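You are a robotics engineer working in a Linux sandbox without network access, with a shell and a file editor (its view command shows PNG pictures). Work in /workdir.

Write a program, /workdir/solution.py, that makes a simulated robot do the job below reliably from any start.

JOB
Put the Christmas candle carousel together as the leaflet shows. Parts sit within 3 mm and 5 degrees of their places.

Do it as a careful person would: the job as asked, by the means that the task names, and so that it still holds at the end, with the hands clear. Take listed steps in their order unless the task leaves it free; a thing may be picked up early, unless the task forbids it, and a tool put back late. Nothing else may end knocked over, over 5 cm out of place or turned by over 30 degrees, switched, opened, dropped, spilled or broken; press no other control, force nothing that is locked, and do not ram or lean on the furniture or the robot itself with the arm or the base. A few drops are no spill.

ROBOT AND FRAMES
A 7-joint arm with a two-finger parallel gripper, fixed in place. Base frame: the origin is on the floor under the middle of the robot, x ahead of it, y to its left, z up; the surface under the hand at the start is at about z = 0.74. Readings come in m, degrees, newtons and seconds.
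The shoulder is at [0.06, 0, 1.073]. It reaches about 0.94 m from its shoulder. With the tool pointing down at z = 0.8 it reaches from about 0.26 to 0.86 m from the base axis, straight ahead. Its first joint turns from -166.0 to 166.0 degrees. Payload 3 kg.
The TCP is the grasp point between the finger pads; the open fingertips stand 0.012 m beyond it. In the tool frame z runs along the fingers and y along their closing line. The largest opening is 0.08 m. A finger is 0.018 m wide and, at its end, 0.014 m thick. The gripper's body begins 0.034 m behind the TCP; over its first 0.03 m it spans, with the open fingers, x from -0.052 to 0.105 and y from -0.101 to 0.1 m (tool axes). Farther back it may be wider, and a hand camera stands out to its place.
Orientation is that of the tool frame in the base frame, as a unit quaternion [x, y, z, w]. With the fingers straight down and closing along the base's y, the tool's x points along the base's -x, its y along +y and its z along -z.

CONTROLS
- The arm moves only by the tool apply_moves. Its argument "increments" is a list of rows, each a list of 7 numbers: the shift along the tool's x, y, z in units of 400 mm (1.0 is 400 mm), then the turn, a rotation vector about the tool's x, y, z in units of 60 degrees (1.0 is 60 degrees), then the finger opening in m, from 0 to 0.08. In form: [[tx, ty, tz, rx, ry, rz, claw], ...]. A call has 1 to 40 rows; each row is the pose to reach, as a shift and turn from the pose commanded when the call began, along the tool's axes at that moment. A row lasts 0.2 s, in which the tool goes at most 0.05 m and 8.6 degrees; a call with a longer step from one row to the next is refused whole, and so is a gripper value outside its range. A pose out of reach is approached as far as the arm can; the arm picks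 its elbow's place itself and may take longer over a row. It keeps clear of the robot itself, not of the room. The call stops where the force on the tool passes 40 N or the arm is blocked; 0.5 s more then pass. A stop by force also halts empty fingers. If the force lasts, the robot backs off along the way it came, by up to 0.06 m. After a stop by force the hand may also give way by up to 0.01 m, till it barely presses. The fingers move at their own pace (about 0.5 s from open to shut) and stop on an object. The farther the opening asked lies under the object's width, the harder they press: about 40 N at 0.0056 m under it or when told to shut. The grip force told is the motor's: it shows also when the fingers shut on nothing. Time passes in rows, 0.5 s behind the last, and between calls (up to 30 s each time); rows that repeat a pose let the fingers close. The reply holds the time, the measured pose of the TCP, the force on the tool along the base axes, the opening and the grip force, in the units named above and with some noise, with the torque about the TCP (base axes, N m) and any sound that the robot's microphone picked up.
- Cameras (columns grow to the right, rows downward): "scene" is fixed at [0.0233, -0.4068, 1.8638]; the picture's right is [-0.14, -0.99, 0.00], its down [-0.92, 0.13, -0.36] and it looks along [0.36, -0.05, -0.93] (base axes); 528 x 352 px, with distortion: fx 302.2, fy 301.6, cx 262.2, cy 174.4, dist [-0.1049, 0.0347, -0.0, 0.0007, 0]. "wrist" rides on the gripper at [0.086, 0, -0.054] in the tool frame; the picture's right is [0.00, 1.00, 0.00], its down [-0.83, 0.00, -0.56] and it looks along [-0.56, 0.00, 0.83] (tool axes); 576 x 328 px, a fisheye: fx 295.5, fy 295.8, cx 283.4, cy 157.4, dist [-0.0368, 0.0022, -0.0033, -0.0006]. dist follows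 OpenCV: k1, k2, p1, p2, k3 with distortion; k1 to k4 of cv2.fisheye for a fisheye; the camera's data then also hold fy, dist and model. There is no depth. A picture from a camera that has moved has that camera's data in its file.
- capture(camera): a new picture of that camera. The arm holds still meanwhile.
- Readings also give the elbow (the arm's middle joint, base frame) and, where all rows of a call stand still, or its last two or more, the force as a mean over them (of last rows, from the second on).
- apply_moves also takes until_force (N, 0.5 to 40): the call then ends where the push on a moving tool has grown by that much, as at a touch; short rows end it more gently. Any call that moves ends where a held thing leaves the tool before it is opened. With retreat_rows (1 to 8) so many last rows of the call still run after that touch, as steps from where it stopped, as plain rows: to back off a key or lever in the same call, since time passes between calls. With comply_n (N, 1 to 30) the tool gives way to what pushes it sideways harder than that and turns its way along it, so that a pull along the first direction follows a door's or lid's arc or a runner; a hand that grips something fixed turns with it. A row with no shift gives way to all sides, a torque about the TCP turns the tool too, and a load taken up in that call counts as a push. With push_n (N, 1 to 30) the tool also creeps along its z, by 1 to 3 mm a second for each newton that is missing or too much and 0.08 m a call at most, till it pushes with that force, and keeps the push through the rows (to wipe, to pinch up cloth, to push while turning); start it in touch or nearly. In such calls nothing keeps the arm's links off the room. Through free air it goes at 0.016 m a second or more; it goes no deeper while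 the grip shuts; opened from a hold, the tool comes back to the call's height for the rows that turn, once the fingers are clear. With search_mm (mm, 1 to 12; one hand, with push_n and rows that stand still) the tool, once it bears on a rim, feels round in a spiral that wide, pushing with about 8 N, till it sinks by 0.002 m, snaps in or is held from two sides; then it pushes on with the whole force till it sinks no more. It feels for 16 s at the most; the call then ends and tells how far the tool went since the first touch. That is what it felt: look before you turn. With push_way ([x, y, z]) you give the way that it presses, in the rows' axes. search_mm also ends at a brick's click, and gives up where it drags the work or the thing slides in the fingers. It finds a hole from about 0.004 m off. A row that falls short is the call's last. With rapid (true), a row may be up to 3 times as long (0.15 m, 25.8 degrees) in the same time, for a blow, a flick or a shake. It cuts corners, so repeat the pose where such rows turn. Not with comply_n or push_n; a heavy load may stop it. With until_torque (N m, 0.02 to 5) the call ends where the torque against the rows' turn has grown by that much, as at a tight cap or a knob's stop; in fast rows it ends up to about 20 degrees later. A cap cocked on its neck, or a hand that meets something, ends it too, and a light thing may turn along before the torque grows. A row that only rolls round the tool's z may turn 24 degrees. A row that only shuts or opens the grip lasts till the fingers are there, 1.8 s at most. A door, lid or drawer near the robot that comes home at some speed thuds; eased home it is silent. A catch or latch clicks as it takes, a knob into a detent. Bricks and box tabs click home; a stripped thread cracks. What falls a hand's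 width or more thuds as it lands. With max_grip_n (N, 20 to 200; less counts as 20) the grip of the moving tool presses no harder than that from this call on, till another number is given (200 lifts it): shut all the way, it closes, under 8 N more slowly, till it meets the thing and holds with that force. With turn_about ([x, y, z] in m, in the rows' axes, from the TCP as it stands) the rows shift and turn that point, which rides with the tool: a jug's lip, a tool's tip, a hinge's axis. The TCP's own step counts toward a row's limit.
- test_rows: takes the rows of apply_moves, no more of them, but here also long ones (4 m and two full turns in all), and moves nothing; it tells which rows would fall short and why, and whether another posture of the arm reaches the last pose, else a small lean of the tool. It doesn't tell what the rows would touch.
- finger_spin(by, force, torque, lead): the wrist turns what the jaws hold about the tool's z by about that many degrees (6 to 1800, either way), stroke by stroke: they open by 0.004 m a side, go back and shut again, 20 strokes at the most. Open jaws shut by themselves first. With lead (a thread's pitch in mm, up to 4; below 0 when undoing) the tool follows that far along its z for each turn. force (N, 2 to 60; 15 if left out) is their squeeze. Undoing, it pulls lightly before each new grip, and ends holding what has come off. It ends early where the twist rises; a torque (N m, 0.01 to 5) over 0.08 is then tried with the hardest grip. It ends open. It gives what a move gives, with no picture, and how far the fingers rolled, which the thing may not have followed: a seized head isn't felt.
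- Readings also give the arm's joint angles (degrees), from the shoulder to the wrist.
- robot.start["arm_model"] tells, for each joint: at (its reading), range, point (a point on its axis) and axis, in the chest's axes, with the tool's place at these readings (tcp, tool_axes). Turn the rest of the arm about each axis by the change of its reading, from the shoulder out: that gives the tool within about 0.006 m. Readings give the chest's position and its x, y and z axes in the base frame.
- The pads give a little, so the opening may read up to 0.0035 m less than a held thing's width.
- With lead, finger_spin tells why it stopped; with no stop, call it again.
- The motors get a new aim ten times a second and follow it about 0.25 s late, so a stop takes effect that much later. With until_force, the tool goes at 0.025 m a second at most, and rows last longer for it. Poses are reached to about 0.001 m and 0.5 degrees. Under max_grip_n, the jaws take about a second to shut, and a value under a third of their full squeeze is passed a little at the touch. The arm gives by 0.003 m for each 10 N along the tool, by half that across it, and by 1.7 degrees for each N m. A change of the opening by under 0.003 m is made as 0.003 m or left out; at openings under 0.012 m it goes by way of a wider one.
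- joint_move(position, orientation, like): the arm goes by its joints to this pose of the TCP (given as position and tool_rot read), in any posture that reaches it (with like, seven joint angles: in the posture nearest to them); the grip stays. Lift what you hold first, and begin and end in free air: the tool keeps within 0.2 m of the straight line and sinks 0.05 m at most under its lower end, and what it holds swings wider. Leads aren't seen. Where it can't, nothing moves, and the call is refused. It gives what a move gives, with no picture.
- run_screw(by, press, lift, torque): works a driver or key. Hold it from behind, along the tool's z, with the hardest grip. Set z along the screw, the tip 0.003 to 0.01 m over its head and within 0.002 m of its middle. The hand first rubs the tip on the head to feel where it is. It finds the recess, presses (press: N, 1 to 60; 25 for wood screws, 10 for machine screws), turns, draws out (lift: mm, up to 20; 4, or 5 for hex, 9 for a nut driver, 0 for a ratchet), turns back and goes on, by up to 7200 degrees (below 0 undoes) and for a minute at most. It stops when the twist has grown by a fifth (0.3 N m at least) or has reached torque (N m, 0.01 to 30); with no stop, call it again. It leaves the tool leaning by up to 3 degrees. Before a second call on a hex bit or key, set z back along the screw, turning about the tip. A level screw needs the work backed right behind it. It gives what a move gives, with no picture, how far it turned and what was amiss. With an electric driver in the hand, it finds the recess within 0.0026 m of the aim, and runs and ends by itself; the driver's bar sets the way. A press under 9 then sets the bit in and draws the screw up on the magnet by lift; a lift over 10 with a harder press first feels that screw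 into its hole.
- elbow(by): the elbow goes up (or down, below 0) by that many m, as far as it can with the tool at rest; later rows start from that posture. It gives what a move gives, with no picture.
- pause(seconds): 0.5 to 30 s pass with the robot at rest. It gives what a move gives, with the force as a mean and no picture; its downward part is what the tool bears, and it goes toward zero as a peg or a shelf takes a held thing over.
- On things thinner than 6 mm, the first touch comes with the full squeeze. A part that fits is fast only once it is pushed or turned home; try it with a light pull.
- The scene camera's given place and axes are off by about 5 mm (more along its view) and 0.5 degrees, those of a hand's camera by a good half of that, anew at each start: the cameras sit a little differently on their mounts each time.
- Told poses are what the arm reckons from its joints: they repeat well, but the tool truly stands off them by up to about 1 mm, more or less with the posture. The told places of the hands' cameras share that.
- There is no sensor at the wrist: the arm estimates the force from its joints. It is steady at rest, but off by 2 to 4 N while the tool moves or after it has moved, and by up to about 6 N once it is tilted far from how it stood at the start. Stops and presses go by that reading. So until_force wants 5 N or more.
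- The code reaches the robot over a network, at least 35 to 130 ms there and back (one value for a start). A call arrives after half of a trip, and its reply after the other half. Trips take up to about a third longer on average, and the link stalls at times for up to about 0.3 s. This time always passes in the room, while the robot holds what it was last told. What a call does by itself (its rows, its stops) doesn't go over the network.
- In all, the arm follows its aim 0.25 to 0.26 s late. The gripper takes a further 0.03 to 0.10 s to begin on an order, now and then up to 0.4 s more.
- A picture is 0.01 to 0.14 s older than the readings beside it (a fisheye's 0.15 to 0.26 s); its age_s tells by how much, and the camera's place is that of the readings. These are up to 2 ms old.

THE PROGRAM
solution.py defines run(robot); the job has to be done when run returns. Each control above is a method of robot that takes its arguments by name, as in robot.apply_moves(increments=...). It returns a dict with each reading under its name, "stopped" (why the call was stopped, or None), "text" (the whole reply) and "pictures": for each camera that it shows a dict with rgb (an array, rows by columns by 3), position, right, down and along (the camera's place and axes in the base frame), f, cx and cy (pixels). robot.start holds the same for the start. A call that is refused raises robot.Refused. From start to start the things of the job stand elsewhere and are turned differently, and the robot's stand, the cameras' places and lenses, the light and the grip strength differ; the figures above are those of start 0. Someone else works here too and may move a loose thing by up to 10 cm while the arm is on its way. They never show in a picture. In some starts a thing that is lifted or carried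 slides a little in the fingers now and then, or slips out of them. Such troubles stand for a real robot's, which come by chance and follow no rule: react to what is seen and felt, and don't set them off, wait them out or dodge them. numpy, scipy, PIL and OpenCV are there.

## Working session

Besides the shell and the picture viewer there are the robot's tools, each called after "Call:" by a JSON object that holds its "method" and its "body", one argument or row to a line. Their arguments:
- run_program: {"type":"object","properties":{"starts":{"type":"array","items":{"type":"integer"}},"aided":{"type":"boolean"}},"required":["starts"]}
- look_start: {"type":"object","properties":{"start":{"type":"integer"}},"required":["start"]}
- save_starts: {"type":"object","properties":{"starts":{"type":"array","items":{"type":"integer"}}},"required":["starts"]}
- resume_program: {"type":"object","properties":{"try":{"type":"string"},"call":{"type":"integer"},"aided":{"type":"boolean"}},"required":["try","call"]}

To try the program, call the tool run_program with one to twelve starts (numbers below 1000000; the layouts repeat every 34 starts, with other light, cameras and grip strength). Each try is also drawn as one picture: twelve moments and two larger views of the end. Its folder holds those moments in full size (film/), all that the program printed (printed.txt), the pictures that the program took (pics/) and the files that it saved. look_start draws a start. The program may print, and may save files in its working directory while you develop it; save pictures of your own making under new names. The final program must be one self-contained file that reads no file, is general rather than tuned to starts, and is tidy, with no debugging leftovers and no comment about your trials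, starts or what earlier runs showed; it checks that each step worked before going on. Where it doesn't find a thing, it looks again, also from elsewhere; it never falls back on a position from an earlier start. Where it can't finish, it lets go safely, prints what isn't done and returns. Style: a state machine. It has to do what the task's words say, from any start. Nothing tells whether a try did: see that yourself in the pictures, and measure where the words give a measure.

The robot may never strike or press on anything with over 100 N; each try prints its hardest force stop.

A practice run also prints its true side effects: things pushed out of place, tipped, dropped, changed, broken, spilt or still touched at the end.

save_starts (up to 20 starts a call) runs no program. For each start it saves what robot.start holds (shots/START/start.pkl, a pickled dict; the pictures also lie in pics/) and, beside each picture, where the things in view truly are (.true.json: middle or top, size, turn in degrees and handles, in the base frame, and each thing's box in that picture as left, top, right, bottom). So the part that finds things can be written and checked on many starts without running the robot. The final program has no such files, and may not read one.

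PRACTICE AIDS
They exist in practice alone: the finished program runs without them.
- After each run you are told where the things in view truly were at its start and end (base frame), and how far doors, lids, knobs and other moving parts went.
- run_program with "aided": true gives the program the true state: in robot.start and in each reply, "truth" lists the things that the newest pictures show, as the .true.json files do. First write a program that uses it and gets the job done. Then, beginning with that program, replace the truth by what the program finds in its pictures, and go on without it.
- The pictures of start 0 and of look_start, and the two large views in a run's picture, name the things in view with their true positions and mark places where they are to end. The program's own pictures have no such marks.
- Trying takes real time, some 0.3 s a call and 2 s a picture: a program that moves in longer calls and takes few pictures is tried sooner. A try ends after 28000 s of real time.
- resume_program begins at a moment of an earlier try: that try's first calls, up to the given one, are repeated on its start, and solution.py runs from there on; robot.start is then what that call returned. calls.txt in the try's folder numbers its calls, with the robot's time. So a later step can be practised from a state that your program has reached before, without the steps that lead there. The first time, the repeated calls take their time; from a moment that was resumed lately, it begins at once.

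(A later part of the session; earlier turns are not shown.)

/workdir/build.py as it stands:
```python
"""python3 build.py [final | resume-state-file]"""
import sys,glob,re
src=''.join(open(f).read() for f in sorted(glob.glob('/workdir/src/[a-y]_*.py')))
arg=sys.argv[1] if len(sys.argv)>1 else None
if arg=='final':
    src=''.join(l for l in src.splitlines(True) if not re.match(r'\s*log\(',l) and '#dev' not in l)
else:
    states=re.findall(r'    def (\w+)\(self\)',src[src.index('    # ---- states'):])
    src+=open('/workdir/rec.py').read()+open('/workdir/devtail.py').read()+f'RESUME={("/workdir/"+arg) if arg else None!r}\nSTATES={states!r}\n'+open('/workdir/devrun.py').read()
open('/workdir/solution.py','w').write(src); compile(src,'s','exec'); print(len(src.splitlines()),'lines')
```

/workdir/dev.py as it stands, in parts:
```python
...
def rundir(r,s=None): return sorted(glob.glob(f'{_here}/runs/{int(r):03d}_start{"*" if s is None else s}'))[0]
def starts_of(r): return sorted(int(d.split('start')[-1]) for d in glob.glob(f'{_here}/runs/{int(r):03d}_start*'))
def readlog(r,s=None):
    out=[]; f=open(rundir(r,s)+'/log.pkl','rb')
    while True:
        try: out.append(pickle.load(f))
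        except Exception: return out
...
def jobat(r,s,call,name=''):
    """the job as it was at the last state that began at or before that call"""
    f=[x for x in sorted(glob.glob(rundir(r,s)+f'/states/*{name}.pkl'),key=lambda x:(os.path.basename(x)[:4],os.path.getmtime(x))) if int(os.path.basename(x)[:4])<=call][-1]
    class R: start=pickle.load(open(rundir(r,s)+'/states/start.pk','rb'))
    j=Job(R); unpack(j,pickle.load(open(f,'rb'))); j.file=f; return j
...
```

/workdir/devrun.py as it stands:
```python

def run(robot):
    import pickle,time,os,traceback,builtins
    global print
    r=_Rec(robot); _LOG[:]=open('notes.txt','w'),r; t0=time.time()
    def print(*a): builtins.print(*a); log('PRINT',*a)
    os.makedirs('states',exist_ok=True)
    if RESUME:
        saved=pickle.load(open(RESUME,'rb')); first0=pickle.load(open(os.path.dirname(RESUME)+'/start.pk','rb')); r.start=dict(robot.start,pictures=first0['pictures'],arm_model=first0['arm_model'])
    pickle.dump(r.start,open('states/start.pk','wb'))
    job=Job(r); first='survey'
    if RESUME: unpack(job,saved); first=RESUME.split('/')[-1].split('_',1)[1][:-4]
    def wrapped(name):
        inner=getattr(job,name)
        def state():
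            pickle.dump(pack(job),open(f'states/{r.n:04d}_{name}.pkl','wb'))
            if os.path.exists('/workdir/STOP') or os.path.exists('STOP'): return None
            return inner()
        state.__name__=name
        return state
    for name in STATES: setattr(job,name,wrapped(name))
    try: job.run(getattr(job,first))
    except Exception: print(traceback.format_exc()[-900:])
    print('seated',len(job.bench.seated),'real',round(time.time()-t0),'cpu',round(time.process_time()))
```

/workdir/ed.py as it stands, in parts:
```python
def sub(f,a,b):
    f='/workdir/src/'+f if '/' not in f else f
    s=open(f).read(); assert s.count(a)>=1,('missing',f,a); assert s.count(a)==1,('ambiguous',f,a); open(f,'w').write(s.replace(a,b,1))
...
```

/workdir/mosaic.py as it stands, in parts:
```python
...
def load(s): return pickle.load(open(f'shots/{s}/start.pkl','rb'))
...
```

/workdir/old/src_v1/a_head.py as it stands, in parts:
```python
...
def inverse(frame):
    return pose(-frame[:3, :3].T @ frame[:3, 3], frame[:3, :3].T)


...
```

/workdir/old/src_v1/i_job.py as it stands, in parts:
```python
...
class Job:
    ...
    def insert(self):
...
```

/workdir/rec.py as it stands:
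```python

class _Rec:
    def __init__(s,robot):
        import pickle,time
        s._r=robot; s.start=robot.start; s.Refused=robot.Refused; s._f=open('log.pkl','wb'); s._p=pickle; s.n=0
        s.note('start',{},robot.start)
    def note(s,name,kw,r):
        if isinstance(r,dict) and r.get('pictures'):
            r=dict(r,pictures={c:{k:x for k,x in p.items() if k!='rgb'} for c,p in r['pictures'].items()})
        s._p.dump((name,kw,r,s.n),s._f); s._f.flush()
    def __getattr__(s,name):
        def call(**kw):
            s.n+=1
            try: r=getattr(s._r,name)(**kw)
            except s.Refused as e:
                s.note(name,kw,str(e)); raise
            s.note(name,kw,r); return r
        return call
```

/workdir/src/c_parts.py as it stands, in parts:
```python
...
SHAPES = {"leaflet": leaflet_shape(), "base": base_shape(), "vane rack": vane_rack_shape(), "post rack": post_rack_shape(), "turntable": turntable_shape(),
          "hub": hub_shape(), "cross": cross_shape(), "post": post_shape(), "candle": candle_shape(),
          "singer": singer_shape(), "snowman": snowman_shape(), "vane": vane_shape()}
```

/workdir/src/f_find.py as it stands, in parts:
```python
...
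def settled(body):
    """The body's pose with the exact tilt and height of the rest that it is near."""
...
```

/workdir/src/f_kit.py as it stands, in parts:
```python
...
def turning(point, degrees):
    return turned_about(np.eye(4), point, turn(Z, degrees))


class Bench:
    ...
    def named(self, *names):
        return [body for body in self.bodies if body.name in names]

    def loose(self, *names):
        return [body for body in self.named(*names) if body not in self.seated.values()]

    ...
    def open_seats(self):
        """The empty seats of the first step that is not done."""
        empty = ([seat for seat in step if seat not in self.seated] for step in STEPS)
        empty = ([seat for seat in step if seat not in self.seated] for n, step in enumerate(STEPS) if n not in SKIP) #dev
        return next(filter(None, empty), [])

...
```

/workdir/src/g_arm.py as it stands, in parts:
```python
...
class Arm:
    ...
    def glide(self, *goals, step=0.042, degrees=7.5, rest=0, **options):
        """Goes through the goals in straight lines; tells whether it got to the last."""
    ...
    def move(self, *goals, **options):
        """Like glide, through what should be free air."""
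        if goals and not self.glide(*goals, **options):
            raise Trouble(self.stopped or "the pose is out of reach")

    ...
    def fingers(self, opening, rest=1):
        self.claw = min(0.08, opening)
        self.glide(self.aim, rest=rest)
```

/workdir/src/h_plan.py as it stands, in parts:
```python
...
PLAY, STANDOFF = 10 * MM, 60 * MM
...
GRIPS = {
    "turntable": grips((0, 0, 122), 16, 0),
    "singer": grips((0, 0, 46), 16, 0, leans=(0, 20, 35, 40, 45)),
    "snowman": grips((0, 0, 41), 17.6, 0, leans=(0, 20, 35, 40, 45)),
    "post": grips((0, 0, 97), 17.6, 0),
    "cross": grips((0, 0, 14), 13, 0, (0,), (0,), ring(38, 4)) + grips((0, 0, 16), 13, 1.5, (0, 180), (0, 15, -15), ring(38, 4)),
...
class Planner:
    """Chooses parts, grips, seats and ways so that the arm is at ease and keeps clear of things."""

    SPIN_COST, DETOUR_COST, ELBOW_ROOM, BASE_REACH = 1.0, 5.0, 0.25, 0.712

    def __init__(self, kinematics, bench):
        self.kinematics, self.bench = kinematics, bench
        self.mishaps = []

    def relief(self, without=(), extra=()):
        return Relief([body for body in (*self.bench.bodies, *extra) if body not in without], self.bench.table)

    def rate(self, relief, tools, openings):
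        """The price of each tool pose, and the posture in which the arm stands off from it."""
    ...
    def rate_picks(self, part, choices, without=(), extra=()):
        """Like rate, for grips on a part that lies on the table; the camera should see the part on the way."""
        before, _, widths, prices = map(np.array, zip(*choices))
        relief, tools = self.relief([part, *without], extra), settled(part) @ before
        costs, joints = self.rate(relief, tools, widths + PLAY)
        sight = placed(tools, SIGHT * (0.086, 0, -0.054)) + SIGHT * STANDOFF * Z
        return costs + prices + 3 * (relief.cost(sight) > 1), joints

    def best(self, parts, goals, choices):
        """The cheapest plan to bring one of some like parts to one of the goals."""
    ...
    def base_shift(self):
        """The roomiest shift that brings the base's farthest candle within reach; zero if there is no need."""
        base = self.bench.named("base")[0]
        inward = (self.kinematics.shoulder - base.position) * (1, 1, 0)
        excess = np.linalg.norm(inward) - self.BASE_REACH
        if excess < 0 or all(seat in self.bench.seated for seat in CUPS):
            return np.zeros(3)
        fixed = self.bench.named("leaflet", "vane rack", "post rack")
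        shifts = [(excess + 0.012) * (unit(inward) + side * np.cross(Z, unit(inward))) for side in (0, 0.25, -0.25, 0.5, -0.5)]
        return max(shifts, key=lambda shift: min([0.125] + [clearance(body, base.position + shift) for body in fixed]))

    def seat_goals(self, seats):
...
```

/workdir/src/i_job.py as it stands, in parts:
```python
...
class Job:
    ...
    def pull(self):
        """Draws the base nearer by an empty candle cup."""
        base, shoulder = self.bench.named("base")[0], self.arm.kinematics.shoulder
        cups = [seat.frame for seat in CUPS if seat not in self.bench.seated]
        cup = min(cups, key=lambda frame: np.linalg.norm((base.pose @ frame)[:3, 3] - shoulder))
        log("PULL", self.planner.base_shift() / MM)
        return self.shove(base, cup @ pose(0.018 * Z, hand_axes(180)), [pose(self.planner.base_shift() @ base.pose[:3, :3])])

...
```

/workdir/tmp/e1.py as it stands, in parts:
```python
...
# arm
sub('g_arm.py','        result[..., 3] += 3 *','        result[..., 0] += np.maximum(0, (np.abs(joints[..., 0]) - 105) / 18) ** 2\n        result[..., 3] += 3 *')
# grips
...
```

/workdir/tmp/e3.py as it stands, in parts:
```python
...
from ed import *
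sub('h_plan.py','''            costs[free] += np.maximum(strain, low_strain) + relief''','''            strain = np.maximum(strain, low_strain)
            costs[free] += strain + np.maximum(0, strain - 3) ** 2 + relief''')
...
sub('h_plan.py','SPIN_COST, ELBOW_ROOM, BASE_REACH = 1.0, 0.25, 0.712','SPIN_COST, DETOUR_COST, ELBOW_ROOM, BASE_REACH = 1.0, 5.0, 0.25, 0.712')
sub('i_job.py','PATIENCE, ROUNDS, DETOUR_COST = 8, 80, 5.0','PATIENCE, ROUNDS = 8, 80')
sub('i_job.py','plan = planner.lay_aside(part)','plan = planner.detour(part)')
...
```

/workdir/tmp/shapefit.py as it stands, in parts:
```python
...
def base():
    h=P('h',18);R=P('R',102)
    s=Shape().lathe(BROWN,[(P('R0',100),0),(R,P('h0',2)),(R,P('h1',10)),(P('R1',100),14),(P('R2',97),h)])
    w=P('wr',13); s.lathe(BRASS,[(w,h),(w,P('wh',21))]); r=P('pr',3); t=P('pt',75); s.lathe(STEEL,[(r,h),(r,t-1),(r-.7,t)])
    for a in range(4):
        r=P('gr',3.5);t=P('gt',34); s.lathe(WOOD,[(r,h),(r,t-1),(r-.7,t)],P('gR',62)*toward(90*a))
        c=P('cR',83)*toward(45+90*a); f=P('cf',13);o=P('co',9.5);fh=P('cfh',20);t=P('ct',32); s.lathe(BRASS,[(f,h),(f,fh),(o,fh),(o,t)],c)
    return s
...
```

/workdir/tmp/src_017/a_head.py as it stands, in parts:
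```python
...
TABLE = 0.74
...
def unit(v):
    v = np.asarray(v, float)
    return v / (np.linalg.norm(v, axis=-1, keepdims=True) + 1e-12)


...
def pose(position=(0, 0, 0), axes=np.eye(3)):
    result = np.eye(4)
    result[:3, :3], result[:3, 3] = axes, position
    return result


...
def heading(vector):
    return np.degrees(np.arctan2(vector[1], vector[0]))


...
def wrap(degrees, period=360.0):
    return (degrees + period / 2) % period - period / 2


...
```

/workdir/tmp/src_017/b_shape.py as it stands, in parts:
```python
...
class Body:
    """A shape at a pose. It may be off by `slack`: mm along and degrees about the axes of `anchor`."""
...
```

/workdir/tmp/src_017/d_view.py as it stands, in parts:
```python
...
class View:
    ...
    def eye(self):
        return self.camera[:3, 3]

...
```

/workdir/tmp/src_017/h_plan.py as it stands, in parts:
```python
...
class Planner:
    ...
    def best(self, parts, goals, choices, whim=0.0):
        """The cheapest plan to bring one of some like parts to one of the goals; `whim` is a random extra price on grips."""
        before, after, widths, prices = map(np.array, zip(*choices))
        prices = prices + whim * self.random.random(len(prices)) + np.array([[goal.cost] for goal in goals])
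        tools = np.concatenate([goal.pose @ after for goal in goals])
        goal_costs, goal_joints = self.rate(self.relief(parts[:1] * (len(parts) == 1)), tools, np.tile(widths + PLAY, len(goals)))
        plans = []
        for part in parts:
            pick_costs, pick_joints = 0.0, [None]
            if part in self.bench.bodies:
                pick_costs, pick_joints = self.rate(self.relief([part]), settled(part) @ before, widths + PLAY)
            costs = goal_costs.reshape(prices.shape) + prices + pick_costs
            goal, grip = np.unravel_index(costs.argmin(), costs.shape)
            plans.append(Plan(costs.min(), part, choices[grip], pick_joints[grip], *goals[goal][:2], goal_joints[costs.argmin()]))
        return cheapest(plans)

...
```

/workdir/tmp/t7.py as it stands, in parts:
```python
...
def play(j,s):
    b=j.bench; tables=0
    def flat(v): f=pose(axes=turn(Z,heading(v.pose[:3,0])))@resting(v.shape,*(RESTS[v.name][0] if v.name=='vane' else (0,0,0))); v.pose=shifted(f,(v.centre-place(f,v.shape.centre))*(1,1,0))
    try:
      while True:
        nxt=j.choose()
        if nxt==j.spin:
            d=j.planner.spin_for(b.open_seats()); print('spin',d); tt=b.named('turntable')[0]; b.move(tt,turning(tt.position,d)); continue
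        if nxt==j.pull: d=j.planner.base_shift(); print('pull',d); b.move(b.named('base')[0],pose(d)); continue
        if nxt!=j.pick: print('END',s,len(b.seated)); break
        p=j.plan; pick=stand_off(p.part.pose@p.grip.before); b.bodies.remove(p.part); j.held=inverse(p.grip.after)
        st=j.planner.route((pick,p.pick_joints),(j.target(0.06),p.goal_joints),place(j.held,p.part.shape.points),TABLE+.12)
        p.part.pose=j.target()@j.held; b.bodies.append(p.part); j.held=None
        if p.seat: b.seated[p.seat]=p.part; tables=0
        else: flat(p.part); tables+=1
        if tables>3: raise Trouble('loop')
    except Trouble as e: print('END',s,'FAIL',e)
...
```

```bash
cd /workdir && cat > tmp/z1.py <<'E'
import sys; sys.path.insert(0,'/workdir')
from dev import *
r=int(sys.argv[1])
for s in starts_of(r):
    L={it[3]:it for it in readlog(r,s) if len(it)>3}
    roll=None
    for l in open(rundir(r,s)+'/notes.txt'):
        if ' PLAN ' in l: m=re.search(r'PLAN (\w+) .* (seat|TABLE) (\[.*?\]) lean (\S+) roll (\S+)',l); plan=m.groups()
        if ' grasp ' in l and float(plan[4])>1:
            c=int(l.split()[0]); print(s,c,plan[1],plan[3],plan[4],l.split('grasp')[1].strip(),(L[c][2]['stopped'] or '')[40:100])
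E
python3 tmp/z1.py 20
python3 - <<'E'
import sys; sys.path.insert(0,'/workdir')
from dev import *
for it in readlog(20,9):
    if it[3]==599: print(it[2]['text'])
E
cat > solution.py <<'E'
def run(robot):
    r=robot.apply_moves(increments=[[0,0,0,0,0,0,0.0]]*6,max_grip_n=20); print(r['text'])
    r=robot.pause(seconds=0.5); print(r['width'],r['grasp_force'],r['contact_force'],r['position'])
    r=robot.apply_moves(increments=[[0,0,-k*0.005/0.4,0,0,0,0.0] for k in range(1,6)]); print(r['width'],r['grasp_force'],r['contact_force'],r['position'],r['stopped'])
    r=robot.apply_moves(increments=[[0,0,0,0,0,0,0.0]]*3,max_grip_n=200); print(r['text'])
    robot.capture(camera='wrist')
E
```

```text
3 549 seat 9.99 14.00 11.20 [-0.27 0.04 0.33] [0.02 0.05 0.11] [-2.57 -0.62 0.44] 
3 578 seat -0.00 14.00 11.00 [0.61 1.22 0.02] [-0.117 0.323 0.705] [-0.39 -1.09 3.12] 
3 608 seat 9.99 14.00 11.20 [0.44 -0.12 0.18] [0.06 0.14 0.31] [-1.04 -1.08 0.68] 
3 650 seat 9.99 14.00 11.20 [1.12 0.70 -0.18] [-0.03 0.04 0.10] [-1.55 -1.07 1.46] 
3 712 seat -0.00 14.00 11.20 [0.64 1.67 0.15] [-0.02 0.52 0.53] [0.81 -0.36 2.72] 
4 604 seat 9.99 14.00 11.00 [0.036 -0.006 1.112] [0.07 -0.01 -0.01] [1.38 -0.32 4.22] 
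4 633 seat 9.99 14.00 11.00 [0.26 0.62 0.62] [-0.06 0.01 -0.18] [-0.03 -0.49 4.79] 
4 667 seat 9.99 19.00 11.00 [-0.084 0.814 1.020] [-0.10 0.10 0.61] [0.67 0.51 5.33] 
4 702 TABLE -33.96 20.00 11.80 [-1.25 0.03 1.42] [0.26 -0.32 0.14] [-0.33 -1.05 3.81] 
4 732 seat -9.99 19.00 11.40 [0.214 0.255 0.875] [-0.03 0.02 0.03] [1.36 -0.73 4.14] 
5 509 seat -0.00 14.00 11.20 [-0.88 -0.00 0.53] [0.08 0.29 0.50] [1.19 -0.18 2.01] 
5 545 seat 9.99 14.00 11.20 [-0.79 -0.18 0.54] [0.12 -0.02 -0.24] [-0.03 2.28 0.53] 
5 573 seat 9.99 14.00 11.20 [-0.47 -0.02 0.14] [-0.17 0.30 -0.03] [0.72 2.44 0.89] 
5 601 seat 9.99 14.00 11.20 [-1.17 -0.65 1.73] [-0.23 0.11 0.08] [0.87 0.96 2.22] 
5 630 seat -0.00 25.00 11.00 [0.66 1.19 6.70] [-0.32 -0.12 0.18] [-0.46 2.19 5.84] 
5 690 seat -9.99 19.00 11.20 [-0.577 0.359 0.781] [-0.15 -0.03 0.09] [2.70 -0.33 2.85] 
8 499 seat -0.00 14.00 11.20 [-0.312 0.626 0.788] [0.04 -0.01 0.43] [-1.02 0.01 2.81] 
8 528 seat 9.99 14.00 11.40 [-0.23 0.05 0.22] [-0.21 -0.07 0.04] [-1.99 -0.41 1.48] 
8 573 seat 9.99 14.00 11.40 [-0.44 0.61 1.28] [0.00 0.15 -0.03] [-1.70 -0.29 2.62] 
8 602 seat -9.99 19.00 11.40 [-0.13 0.29 0.52] [0.11 -0.12 -0.01] [0.67 0.26 1.97] 
8 631 seat -0.00 25.00 11.40 [-0.523 0.046 1.042] [-0.10 -0.19 0.23] [0.16 -1.45 5.41] 
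9 522 seat 9.99 14.00 11.50 [0.16 0.52 0.22] [0.03 0.30 0.47] [-0.25 -0.66 -0.06] 
9 551 seat -0.00 19.00 11.50 [-0.07 0.00 0.30] [-0.01 0.09 0.37] [-0.39 -0.06 0.09] 
9 599 TABLE -33.96 20.00 11.50 [-0.99 -0.31 2.69] [-0.14 -0.31 0.33] [-4.57 1.87 13.25] passed its limit at 109 N (the readings are from after the s
9 629 seat -0.00 14.00 11.20 [-0.48 0.62 0.32] [-0.16 0.09 0.13] [0.300 0.090 0.940] 
9 757 seat -9.99 19.00 11.50 [0.71 0.57 0.26] [-0.20 0.10 0.62] [-1.49 1.91 -1.47] 
17 574 seat -9.99 14.00 11.20 [0.78 0.83 0.26] [0.05 0.17 0.48] [-1.52 0.95 2.56] 
17 602 seat 9.99 14.00 11.20 [0.31 0.08 0.20] [-0.11 -0.15 0.34] [-2.49 1.16 4.13] 
17 630 seat -9.99 19.00 0.00 [0.03 0.41 -0.14] [0.08 -0.04 0.24] [-1.68 0.36 1.75] 
17 650 seat -9.99 19.00 11.20 [0.18 0.64 0.16] [-0.31 0.02 0.66] [-2.29 1.81 4.40] 
17 680 seat -9.99 14.00 11.20 [-1.61 -0.16 1.01] [0.28 -0.20 -0.33] [-1.59 -0.36 3.81] 
18 551 seat -0.00 14.00 11.20 [0.63 0.84 0.30] [-0.17 0.04 0.21] [-0.09 -1.86 1.05] 
18 644 seat -0.00 19.00 11.20 [-0.10 1.11 1.20] [-0.15 -0.04 0.52] [0.25 -0.42 2.73] 
18 672 seat -9.99 14.00 11.20 [0.878 1.138 0.839] [-0.14 0.41 0.33] [0.27 -0.92 2.20] 
18 701 seat -0.00 25.00 11.60 [-0.26 0.01 0.37] [0.16 0.09 0.11] [1.05 -1.67 1.85] 
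19 579 seat 9.99 14.00 11.50 [-0.23 -0.18 0.42] [0.21 0.28 0.66] [-0.77 -1.56 1.12] 
19 616 seat -0.00 14.00 11.20 [-0.873 -0.348 0.903] [0.12 0.05 -0.13] [-0.88 -1.41 0.96] 
19 674 seat -9.99 19.00 11.50 [0.540 0.474 0.800] [-0.07 0.03 0.19] [-2.20 -0.45 3.35] 
21 555 seat -0.00 7.00 11.20 [-0.64 -0.39 1.64] [0.09 -0.33 0.12] [-0.43 0.38 3.75] 
21 758 seat -0.00 14.00 11.20 [0.67 1.64 -0.06] [-0.41 0.27 0.44] [1.12 -1.10 -0.82] 
21 930 seat -0.00 14.00 12.70 [-0.79 0.64 1.65] [-0.07 -0.16 0.13] [-0.44 -7.15 7.34] passed its limit at 58 N (the readings are from after the st
21 989 seat 9.99 14.00 11.40 [0.63 1.38 1.92] [0.04 0.04 -0.13] [2.52 -0.89 2.58] 
21 1168 seat 9.99 14.00 11.20 [0.42 0.80 0.10] [0.04 0.26 0.13] [1.02 -2.07 0.67] 
25 612 seat 9.99 14.00 11.10 [-0.72 0.03 0.44] [-0.04 0.05 0.03] [0.68 0.44 -0.95] 
25 635 seat 9.99 14.00 11.10 [0.53 0.64 -0.05] [-0.08 0.24 0.29] [0.46 -0.04 0.54] 
25 694 seat -0.00 14.00 11.10 [-0.58 0.22 0.59] [0.12 0.10 0.35] [1.01 0.33 0.05] 
25 754 seat 9.99 14.00 11.10 [-0.61 -0.00 0.02] [-0.04 0.18 0.04] [1.18 -1.46 1.83] 
25 804 seat -9.99 25.00 11.30 [0.13 -0.13 -0.61] [-0.06 -0.07 -0.01] [0.86 -0.56 -1.61] 
33 626 seat 9.99 14.00 11.20 [0.82 0.12 0.29] [0.14 -0.12 0.16] [0.25 1.80 2.96] 
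33 653 seat -0.00 19.00 11.20 [-0.642 -0.046 0.866] [-0.170 0.172 0.836] [1.31 0.83 3.72] 
33 681 seat 9.99 14.00 11.20 [-0.51 0.71 0.68] [-0.22 0.17 0.24] [0.68 2.27 4.40] 
33 710 seat 9.99 19.00 11.20 [0.190 1.005 1.060] [0.14 0.11 0.13] [0.20 1.82 2.88] 
33 805 seat 9.99 30.00 11.20 [-0.78 0.15 0.32] [-0.02 -0.22 -0.04] [0.090 -0.310 0.790] 
33 836 TABLE -21.98 20.00 11.20 [0.000 0.481 0.949] [-0.03 0.04 0.15] [-0.65 1.67 1.67] 
33 867 seat -9.99 19.00 11.20 [0.16 0.46 0.22] [-0.22 0.36 0.25] [-0.64 0.62 1.47] 
time: 1029.7
position: [0.239, -0.2533, 0.7668]
tool_rot: [0.686, 0.68, 0.258, -0.033]
contact_force: [-1.1, 0.2, 0.7]
mean force: [-4.57, 1.87, 13.25]
moment: [-0.14, -0.04, 0.09]
width: 0.0115
grasp_force: 26.2
joint angles: [-67.6, 15.2, 5.7, 156.6, 53.0, 33.1, -22.5]
elbow: [0.1291, -0.1471, 1.3559]
joints allow a turn about the tool's z of: [140.0, -270.0]
chest position: [-0.0, -0.0002, 1.0729]
chest axes: [[1.0, 0.0, 0.0], [0.0, 1.0, 0.0001], [0.0, -0.0001, 1.0]]
stops so far: 2, the hardest at 109 N
stopped in row 2: the force on the tool passed its limit at 109 N (the readings are from after the stop); the commanded pose is now the measured one
```

Call:
{"method": "resume_program", "body": {
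  "try": "runs/020_start9",
  "call": 598,
  "aided": true
}}

```text
start 9: the program ran to its end; ended at 1034 s after 5 calls; force stops 1, the hardest at 44 N; side effects: sp vane5 is still touched; picture: runs/021_start9/film.png
truly, at the start (base frame, m): carousel base middle [0.324, -0.463, 0.777], turned -54.0 degrees; carousel turntable middle [0.117, -0.346, 0.814], turned 64.0 degrees; snowman figure middle [0.041, -0.51, 0.766], turned -23.0 degrees; carol singer figure middle [0.225, -0.631, 0.769], turned 177.0 degrees; carol singer figure middle [0.185, -0.676, 0.769], turned 169.0 degrees; carousel post middle [0.164, -0.585, 0.805], turned -142.0 degrees; small candle middle [0.13, -0.541, 0.782], turned -142.0 degrees; carousel post middle [0.124, -0.616, 0.805], turned -142.0 degrees; small candle middle [0.09, -0.572, 0.782], turned -142.0 degrees; carousel post middle [0.085, -0.646, 0.805], turned -142.0 degrees; small candle middle [0.051, -0.602, 0.782], turned -142.0 degrees; carousel post middle [0.045, -0.677, 0.805], turned -142.0 degrees; small candle middle [0.011, -0.633, 0.782], turned -142.0 degrees; carousel cross middle [0.413, -0.056, 0.745], turned 43.0 degrees; fan hub middle [0.332, -0.125, 0.751], turned -29.0 degrees; fan vane middle [0.573, 0.01, 0.747], turned 106.0 degrees
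truly, at the end (base frame, m): carousel base middle [0.325, -0.463, 0.777], turned -54.0 degrees; carousel turntable middle [0.325, -0.463, 0.836], turned -84.0 degrees; carol singer figure middle [0.336, -0.435, 0.797], turned -54.0 degrees; carousel post middle [0.334, -0.401, 0.817], turned -17.0 degrees; carousel post middle [0.263, -0.454, 0.817], turned 177.0 degrees; small candle middle [0.275, -0.395, 0.794], turned 90.0 degrees; small candle middle [0.258, -0.512, 0.794], turned -178.0 degrees; carousel post middle [0.316, -0.524, 0.817], turned -99.0 degrees; small candle middle [0.374, -0.529, 0.794], turned -87.0 degrees; carousel cross middle [0.325, -0.463, 0.868], turned -54.0 degrees; fan hub middle [0.325, -0.463, 0.909], turned -53.0 degrees; fan vane middle [0.301, -0.523, 0.92], turned -113.0 degrees; fan vane middle [0.365, -0.515, 0.916], turned -53.0 degrees; fan vane middle [0.39, -0.454, 0.915], turned 8.0 degrees; fan vane middle [0.351, -0.403, 0.919], turned 68.0 degrees; fan vane middle [0.505, -0.343, 0.754], turned 111.0 degrees
time: 1030.4
position: [0.239, -0.2529, 0.7649]
tool_rot: [0.686, 0.679, 0.258, -0.031]
contact_force: [-0.5, 1.4, 4.2]
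mean force: [-0.97, 1.39, 4.15]
moment: [-0.28, 0.01, 0.07]
width: 0.0126
grasp_force: 18.2
joint angles: [-67.7, 15.6, 5.9, 156.5, 53.6, 32.8, -23.0]
elbow: [0.13, -0.149, 1.355]
joints allow a turn about the tool's z of: [140.0, -270.0]
chest position: [-0.0, -0.0001, 1.0729]
chest axes: [[1.0, 0.0, 0.0], [0.0, 1.0, 0.0], [0.0, 0.0, 1.0]]
stops so far: 1, the hardest at 44 N
0.0126 18.1 [-0.8, 1.5, 4.6] [0.239, -0.2529, 0.7649]
0.0126 18.1 [-0.3, -0.7, -0.9] [0.2316, -0.2622, 0.7854] None
time: 1034.2
position: [0.2317, -0.2622, 0.7853]
tool_rot: [0.686, 0.679, 0.258, -0.032]
contact_force: [-0.2, -0.6, -1.0]
mean force: [-0.24, -0.57, -0.92]
moment: [0.06, 0.04, 0.01]
width: 0.0126
grasp_force: 17.9
joint angles: [-67.9, 11.4, 3.7, 157.2, 48.6, 35.9, -19.5]
elbow: [0.1189, -0.1312, 1.3661]
joints allow a turn about the tool's z of: [140.0, -190.0]
chest position: [-0.0, -0.0001, 1.0729]
chest axes: [[1.0, 0.0, 0.0], [0.0, 1.0, 0.0], [0.0, 0.0, 1.0]]
stops so far: 1, the hardest at 44 N
```

```bash
cd /workdir && cat > solution.py <<'E'
def run(robot):
    def show(t,r): print(t,r['width'],r['grasp_force'],r['contact_force'],r['position'],r['stopped'])
    show('a',robot.apply_moves(increments=[[0,0,0,0,0,0,0.0]]*6,max_grip_n=150))
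    show('lift',robot.apply_moves(increments=[[0,0,-k*0.005/0.4,0,0,0,0.0] for k in range(1,6)]))
E
```

```text
(no output)
```

Call:
{"method": "resume_program", "body": {
  "try": "runs/020_start9",
  "call": 598,
  "aided": true
}}

```text
start 9: the program ran to its end; ended at 1032 s after 2 calls; force stops 0; side effects: sp vane5 is still touched; picture: runs/022_start9/film.png
truly, at the start (base frame, m): carousel base middle [0.324, -0.463, 0.777], turned -54.0 degrees; carousel turntable middle [0.117, -0.346, 0.814], turned 64.0 degrees; snowman figure middle [0.041, -0.51, 0.766], turned -23.0 degrees; carol singer figure middle [0.225, -0.631, 0.769], turned 177.0 degrees; carol singer figure middle [0.185, -0.676, 0.769], turned 169.0 degrees; carousel post middle [0.164, -0.585, 0.805], turned -142.0 degrees; small candle middle [0.13, -0.541, 0.782], turned -142.0 degrees; carousel post middle [0.124, -0.616, 0.805], turned -142.0 degrees; small candle middle [0.09, -0.572, 0.782], turned -142.0 degrees; carousel post middle [0.085, -0.646, 0.805], turned -142.0 degrees; small candle middle [0.051, -0.602, 0.782], turned -142.0 degrees; carousel post middle [0.045, -0.677, 0.805], turned -142.0 degrees; small candle middle [0.011, -0.633, 0.782], turned -142.0 degrees; carousel cross middle [0.413, -0.056, 0.745], turned 43.0 degrees; fan hub middle [0.332, -0.125, 0.751], turned -29.0 degrees; fan vane middle [0.573, 0.01, 0.747], turned 106.0 degrees
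truly, at the end (base frame, m): carousel base middle [0.325, -0.463, 0.777], turned -54.0 degrees; carousel turntable middle [0.325, -0.463, 0.836], turned -84.0 degrees; carol singer figure middle [0.336, -0.435, 0.797], turned -54.0 degrees; carousel post middle [0.334, -0.401, 0.817], turned -17.0 degrees; carousel post middle [0.263, -0.454, 0.817], turned 177.0 degrees; small candle middle [0.275, -0.395, 0.794], turned 90.0 degrees; small candle middle [0.258, -0.512, 0.794], turned -178.0 degrees; carousel post middle [0.316, -0.524, 0.817], turned -99.0 degrees; small candle middle [0.374, -0.529, 0.794], turned -87.0 degrees; carousel cross middle [0.325, -0.463, 0.868], turned -54.0 degrees; fan hub middle [0.325, -0.463, 0.909], turned -53.0 degrees; fan vane middle [0.301, -0.523, 0.92], turned -113.0 degrees; fan vane middle [0.365, -0.515, 0.916], turned -53.0 degrees; fan vane middle [0.39, -0.454, 0.915], turned 8.0 degrees; fan vane middle [0.351, -0.403, 0.919], turned 68.0 degrees; fan vane middle [0.505, -0.343, 0.754], turned 111.0 degrees
a 0.0119 26.2 [-0.9, 0.1, 6.9] [0.2389, -0.2537, 0.7662] None
lift 0.0119 25.9 [-0.2, -0.7, 0.5] [0.2321, -0.2624, 0.7857] None
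```

```bash
cd /workdir && ls runs | tail -3; ls tmp/w_*.txt | tr '\n' ' '; echo; ls tmp/world11_* | wc -l; cp -r src tmp/src_020; python3 build.py
for s in 9 25 33 1 3 4 5 8 17 18 19 21; do echo "20 $s" > tmp/w_$s.txt; done
sed -i 's/nxt!=j.pick/nxt!=j.approach/' tmp/t7.py
cat > tmp/z2.py <<'E'
import sys; sys.path.insert(0,'/workdir')
from dev import *
j=jobat(20,1,2000,'choose'); j.planner.mishaps=[]; b=j.bench; base=b.named('base')[0]
for p in b.loose(*GRIPS)+b.named('leaflet','vane rack','post rack'): b.bodies.remove(p)
seats=b.open_seats(); sh=j.arm.kinematics.shoulder
out=unit((base.position-sh)*(1,1,0)); print(len(seats),seats[0].names, wrap(heading((base.pose@seats[0].frame)[:3,0])-heading(-out)), heading(out))
b.move(base,pose(-0.04*out))
for k in range(12):
    res=[]
    for yaw in (0,15,30,45):
        old=base.pose; b.move(base,turning(base.position,yaw-wrap(heading((base.pose@seats[0].frame)[:3,0])-heading(-out))))
        p=j.planner.best([Body('candle',SHAPES['candle'],np.eye(4))],j.planner.seat_goals(seats),GRIPS['candle'][:1]*0+GRIPS['candle']) if 0 else None
        _,after,widths,prices=map(np.array,zip(*GRIPS['candle']))
        c,q=j.planner.rate(j.planner.relief(),base.pose@seats[0].frame@after,widths+PLAY); res.append((c+prices).min())
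        b.move(base,old@inverse(base.pose))
    print(round(np.linalg.norm((base.position-sh)[:2]),3),np.round(res,1)); b.move(base,pose(0.01*out))
E
python3 tmp/z2.py
python3 - <<'E'
import json,glob,numpy as np
out=[]
for s in range(34):
    for f in glob.glob(f'/workdir/shots/{s}/pics/*scene.true.json'):
        d=json.load(open(f)); d=d if isinstance(d,list) else d.get('things',d)
        for t in d:
            if 'base' in str(t.get('name','')): out.append((round(float(np.hypot(t['middle'][0]-0.06,t['middle'][1])),3),s))
print(sorted(out))
E
```

```text
020_start9
021_start9
022_start9
tmp/w_0.txt tmp/w_10.txt tmp/w_11.txt tmp/w_12.txt tmp/w_13.txt tmp/w_14.txt tmp/w_15.txt tmp/w_16.txt tmp/w_2.txt tmp/w_20.txt tmp/w_25.txt tmp/w_28.txt tmp/w_33.txt tmp/w_6.txt tmp/w_7.txt tmp/w_9.txt 
8
1995 lines
1 ('candle',) 0.9215534064166491 43.857438969017664
0.363 [56.5 32.3 11.8  3.2]
0.373 [46.8 26.8 22.4  3. ]
0.383 [42.  20.1  6.   3. ]
0.393 [48.7 17.9  4.9  3. ]
0.403 [19.2  5.7  4.3  2.7]
0.413 [4.3 5.9 3.  2.4]
0.423 [5.3 3.  3.5 2. ]
0.433 [4.6 4.2 3.1 1.6]
0.443 [2.  3.8 2.8 1.8]
0.453 [3.7 3.6 3.  1.8]
0.463 [1.5 3.5 3.  1.7]
0.473 [3.  3.5 1.5 1.7]Traceback (most recent call last):
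  File "<stdin>", line 7, in <module>
KeyError: 'middle'
```

```bash
cd /workdir && python3 - <<'E'
import json,glob,numpy as np
out=[]
for s in range(34):
    for f in glob.glob(f'/workdir/shots/{s}/pics/*scene.true.json'):
        d=json.load(open(f)); d=d if isinstance(d,list) else d.get('things',d)
        for t in d:
            if 'base' in str(t.get('name','')):
                if s==0: print(t)
                m=[v for k,v in t.items() if isinstance(v,list) and len(v)==3][0]
                out.append((round(float(np.hypot(m[0]-0.06,m[1])),3),s))
print(sorted(out))
E
```

```text
{'name': 'carousel base', 'centre': [0.402, -0.488, 0.777], 'size': [0.204, 0.204, 0.075], 'yaw': 25.0, 'tilt': 0, 'foot_top_z': [0.74, 0.815], 'box': [244, 162, 297, 212]}
[(0.405, 1), (0.43, 8), (0.46, 16), (0.489, 27), (0.491, 10), (0.493, 21), (0.494, 3), (0.494, 29), (0.495, 5), (0.496, 23), (0.497, 30), (0.498, 2), (0.507, 32), (0.527, 18), (0.529, 31), (0.533, 9), (0.54, 22), (0.545, 11), (0.545, 15), (0.555, 17), (0.559, 14), (0.562, 26), (0.567, 6), (0.57, 19), (0.593, 20), (0.596, 0), (0.598, 12), (0.638, 33), (0.644, 13), (0.648, 4), (0.662, 7), (0.662, 24), (0.697, 28), (0.767, 25)]
```

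```bash
cd /workdir && diff -rq src tmp/src_020; python3 - <<'E'
from ed import *
# 1 no righting of a part that stands upright
sub('h_plan.py','''        before, _, widths, prices = map(np.array, zip(*choices))
        relief, tools = self.relief([part, *without], extra), settled(part) @ before
        costs, joints = self.rate(relief, tools, widths + PLAY)
''','''        before, after, widths, prices = map(np.array, zip(*choices))
        relief, tools = self.relief([part, *without], extra), settled(part) @ before
        costs, joints = self.rate(relief, tools, widths + PLAY)
        if part.pose[2, 2] > 0.98:
            # A vane that stands in its rack jams there if the fingers roll it.
            costs[np.abs(before - after).max((1, 2)) > 0.01] = np.inf
''')
# 2 slow jaws
sub('g_arm.py','''        self.claw = min(0.08, opening)
        self.glide(self.aim, rest=rest)
''','''        """Under a limit on the grip, even a high one, the jaws shut slowly and do not strike."""
        self.claw = min(0.08, opening)
        self.glide(self.aim, rest=rest, max_grip_n=150)
''')
# 3 base too near
sub('h_plan.py','1.0, 5.0, 0.25, 0.712','1.0, 5.0, 0.25, (0.425, 0.712)')
sub('h_plan.py','''brings the base's farthest candle within reach; zero''','''brings all candle cups of the base within easy reach; zero''')
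sub('h_plan.py','''        excess = np.linalg.norm(inward) - self.BASE_REACH
        if excess < 0 or all(''','''        excess = np.linalg.norm(inward) - np.clip(np.linalg.norm(inward), *self.BASE_REACH)
        if excess == 0 or all(''')
sub('h_plan.py','[(excess + 0.012) * (unit','[(excess + 0.012 * np.sign(excess)) * (unit')
sub('i_job.py','"""Draws the base nearer by an empty candle cup."""','"""Slides the base into easy reach by an empty candle cup."""')
E
sed -n '/def fill/,/def crowded/p' src/h_plan.py; ./nt.sh 20 21 540 1300 | grep -v "locate\|lower\|confirm\|hold" | cut -c1-140 | head -70
```

```text
    def fill(self, seats, names):
        """The plan for the next of these seats; a part that cannot go straight there makes a detour."""
        goals = self.seat_goals(seats)
        plan = cheapest(self.best(self.bench.loose(name), goals, GRIPS[name]) for name in names)
        return plan if plan.cost < self.DETOUR_COST else cheapest([plan, *map(self.detour, self.bench.loose(*names))])

    def crowded(self, part):
545 SEATED vane pokes 0 -48.73
545 PLAN vane [0.155 0.692 0.764] 0.25 seat [22.00 0.00 13.80] lean -0.00 roll 7.00 [82 41 1 94 1 48 38] [48 -5 0 137 0 51 -118]
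555 grasp 11.20 [-0.64 -0.39 1.64] [0.09 -0.33 0.12] [-0.43 0.38 3.75]
565 PRINT align: the hub is not where it was
574 UNSEAT hub
574 GONE vane rack [0.224 0.570 0.751]
574 GONE hub [0.415 0.342 0.910]
574 missing {'vane rack': 1, 'hub': 1}
574    miss vane rack [0.696 0.230 0.751] 1.22
574    miss vane rack [0.684 0.236 0.752] 1.18
574    miss vane rack [0.646 0.256 0.752] 1.17
574    miss vane rack [0.655 0.251 0.751] 1.16
574    miss vane rack [0.696 0.230 0.751] 1.22
574    miss vane rack [0.684 0.236 0.752] 1.18
574    miss vane rack [0.646 0.256 0.752] 1.17
574    miss vane rack [0.655 0.251 0.751] 1.16
574    miss hub [0.425 0.432 0.768] 1.00
574    miss hub [0.429 0.434 0.771] 0.96
574    miss hub [0.429 0.447 0.761] 0.95
574    miss hub [0.435 0.428 0.763] 0.94
599 missing {'vane rack': 1, 'hub': 1}
599    miss vane rack [0.880 -0.017 0.752] 1.06
599    miss vane rack [0.897 0.009 0.751] 1.06
599    miss vane rack [0.902 -0.006 0.752] 1.03
599    miss vane rack [0.927 0.013 0.751] 1.03
599    miss vane rack [0.880 -0.017 0.752] 1.06
599    miss vane rack [0.897 0.009 0.751] 1.06
599    miss vane rack [0.927 0.007 0.751] 1.05
599    miss vane rack [0.942 -0.009 0.752] 1.05
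599    miss hub [0.442 0.313 0.766] 0.91
599    miss hub [0.441 0.305 0.768] 0.90
599    miss hub [0.441 0.317 0.777] 0.90
599    miss hub [0.393 0.355 0.769] 0.88
601 PLAN vane [0.266 0.440 1.114] 0.28 TABLE [22.25 0.85 14.37] lean -3.09 roll 0.00 [90 33 0 109 -0 68 58]
616 missing {'vane rack': 1, 'hub': 1, 'vane': 1}
616    miss vane rack [0.131 0.364 0.750] 0.82
616    miss vane rack [0.131 0.364 0.750] 0.82
616 found [(array([0.09104576, 0.5031234 , 0.76666135]), array([ 4., -5., 37.]))]
616 PLAN vane [0.461 0.389 0.916] 5.14 TABLE [22.00 0.00 13.80] lean 9.99 roll 0.00 [44 1 0 132 0 41 -1] [77 49 -1 80 -4 75 73]
626 grasp 11.20 [-0.08 -0.74 -0.88] [0.13 -0.10 -0.07] [-0.78 -1.99 -1.14]
644 GONE hub [0.573 0.331 0.752]
644 missing {'vane rack': 1, 'hub': 1, 'vane': 1}
644 found [(array([0.25029412, 0.59557429, 0.76254476]), array([ 5.,  1., 16.]))]
644 PLAN hub [0.188 0.577 0.751] 0.07 seat [0.00 0.00 17.00] lean -0.00 roll 0.00 [77 30 0 118 -0 32 46] [44 -2 0 136 0 46 -18]
654 grasp 53.40 [0.39 0.48 0.00] [0.25 -0.05 0.24] [0.170 -1.170 1.180]
664 ROTOR turntable 3.89
671 SEATED hub pokes 0 -48.84
671 PLAN vane [0.250 0.596 0.763] 0.09 seat [22.00 0.00 13.80] lean -0.00 roll 0.00 [71 29 3 118 6 30 52] [44 3 0 127 0 50 1]
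677 PRINT approach: the vane is not where it was
687 missing {'vane rack': 1, 'vane': 1}
687    miss vane [0.586 0.354 0.751] 1.32
687    miss vane [0.591 0.369 0.766] 1.31
687    miss vane [0.592 0.362 0.758] 1.31
712 missing {'vane rack': 1, 'vane': 6}
712 PLAN vane [0.091 0.503 0.769] 0.43 seat [22.00 0.00 13.80] lean -9.99 roll 0.00 [80 14 7 142 19 24 32] [50 -7 0 140 -13 46 -102]
722 grasp 11.20 [1.34 0.02 -0.51] [-0.33 0.85 0.54] [-1.31 -2.59 0.32]
747 ROTOR hub 3.00
747 SEATED vane pokes 1 -48.84
747 PLAN vane [-0.063 0.643 0.749] 1.43 seat [22.00 0.00 15.80] lean -0.00 roll 14.00 [107 44 3 90 -24 65 32] [44 3 0 127 -1 50 6]
758 grasp 11.20 [0.67 1.64 -0.06] [-0.41 0.27 0.44] [1.12 -1.10 -0.82]
778 ROTOR hub 3.00
799 ROTOR hub 3.14
807 ROTOR hub 3.07
810 ROTOR hub 3.33
815 ROTOR hub 3.47
818 ROTOR hub 3.33
823 ROTOR hub 5.13
826 ROTOR hub 3.88
831 ROTOR hub 4.56
834 ROTOR hub 3.36
```

```bash
cd /workdir; diff -rq src tmp/src_020; cat tmp/y1.py tmp/y3.py; sed -n '/^class Body/,/^def /p' src/b_shape.py
```

```text
Files src/g_arm.py and tmp/src_020/g_arm.py differ
Files src/h_plan.py and tmp/src_020/h_plan.py differ
Files src/i_job.py and tmp/src_020/i_job.py differ
"""dataset of insertion attempts: per episode nominal hold, looks and pokes"""
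from w4 import *
import dev
def build(name,runs):
    out=[]
    for r in runs:
      for s in starts_of(r):
        L={it[3]:it for it in readlog(r,s) if len(it)>3}; cur=None
        for l in open(rundir(r,s)+'/notes.txt'):
            w=l.split()
            if len(w)<2 or not w[0].isdigit(): continue
            c=int(w[0])
            if w[1]=='PLAN': cur=dict(r=r,s=s,c=c,ev=[],plan=l) if w[2]==name and ' seat ' in l and 'None' not in l else None; out+=[cur] if cur else []
            elif cur and w[1]=='PRINT': cur=None
            elif cur and w[1]=='hold':
                j=state_after(r,s,c)
                if j.held is None: cur=None; continue
                h=[np.array(x.split(),float) for x in re.findall(r'\[([^\]]*)\]',l)]
                if not cur['ev']: cur['nominal']=inverse(pose(h[0]*MM,spin(np.radians(h[1]))))@j.held
                cur['ev'].append(('look',c))
            elif cur and w[1]=='lower' and w[2]=='6':
                j=jobat(r,s,c-1,'push'); seat=j.bench.carrier(j.plan.seat).pose@j.plan.goal
                hh=float(re.findall(r'\[([^\]]*)\]',l)[0].split()[2])
                cur['ev'].append(('poke',c,toolof(L[c-1][2]),toolof(L[c][2]),seat,j.held,hh<j.plan.seat.depth/MM-4.5,j.plan.seat.depth))
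    return [e for e in out if any(x[0]=='poke' for x in e['ev'])]
def offset(ev,held,tip):
    _,c,t0,t1,seat,_,ok,depth=ev
    up=turn(Z,heading(t0[:3,1])-90)
    m=place(seat,np.array(tip)+depth*Z); a=(place(t0@held,tip)-m)@up/MM; b=(place(t1@held,tip)-m)@up/MM
    return (a[0]+b[0])/2,(a[1]+b[1])/2,b[2]
def replay(data,measure,tip):
    rows=[]
    for e in data:
        held=e['nominal']; n=0; memo={}
        for ev in e['ev']:
            if ev[0]=='look':
                if measure and n<1:
                    j=state_after(e['r'],e['s'],ev[1]); j.held=held; j.centred=True; j.memo=memo; measure(j,viewat(e['r'],e['s'],ev[1],j)); held=j.held
            elif n<1: rows.append((e['r'],e['s'],ev[1],n,ev[6],*offset(ev,held if measure is not None else ev[5],tip))); n+=1
    return np.array(rows,float)
def report(rows):
    ok=rows[:,4]>0; f=rows[:,3]==0
    print('first ok',(ok&f).sum(),'of',f.sum(),' ok dx,dy mean',rows[ok&f,5:7].mean(0).round(2),'std',rows[ok&f,5:7].std(0).round(2))
    print(' | '.join(f'{int(r[1])}:{int(r[2])} {r[5]:.1f} {r[6]:.1f} {r[7]:.1f}' for r in rows[~ok&f]))
dev.log=lambda *a:0
if __name__=='__main__':
    data=build('vane',(16,17,20)); pickle.dump(data,open('vane.pk','wb')); tip=(0,0,-0.0161)
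    report(replay(data,None,tip)); report(replay(data,False,tip))
from y1 import *
data=pickle.load(open('vane.pk','rb')); tip=(0,0,-0.0161)
def make(usual,gain0=0.02,plain=0.1):
  def measure(self,view):
        load = view.hand[-1]; memo=self.memo
        expected = view.tool@memo.setdefault('prior',self.held); best=load.pose
        upright = pose(view.tool[:3, 3], hand_axes(heading(view.tool[:3, 1]) - 90))
        quality = max(0.2, agreement([view], load, self.bench.bodies))
        for slack, tries, gain in ((usual, 2, gain0), ((3, 0.5, 3, 2, 6, 1), 8, plain)):
            load.expect(expected, slack, upright)
            result = refit([view], load, self.bench.bodies, 0.75, tries)
            if result > quality + gain:
                best, quality = load.pose, result
                if tries==8: memo['prior']=inverse(view.tool)@best
        self.held=inverse(view.tool)@best
  return measure
if len(sys.argv)<2: report(replay(data,None,tip))
for a in sys.argv[1:]:
    t=time.time(); print(a); report(replay(data,make(*eval(a)),tip)); print(time.time()-t)
class Body:
    """A shape at a pose. It may be off by `slack`: mm along and degrees about the axes of `anchor`."""

    def __init__(self, name, shape, frame, slack=FIRM):
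        self.name, self.shape = name, shape
        self.expect(frame, slack)

    def expect(self, frame, slack, anchor=None):
        self.pose, self.slack = frame, slack
        self.anchor = inverse(frame) @ (pose(self.centre) if anchor is None else anchor)

    def nudged(self, frame, move):
        """That pose of the body after a move of its anchor."""
        return frame @ self.anchor @ move @ inverse(self.anchor)

    @property
    def position(self):
        return self.pose[:3, 3]

    @property
    def centre(self):
        return place(self.pose, self.shape.centre)


def cast(bodies, eye, rays):
```

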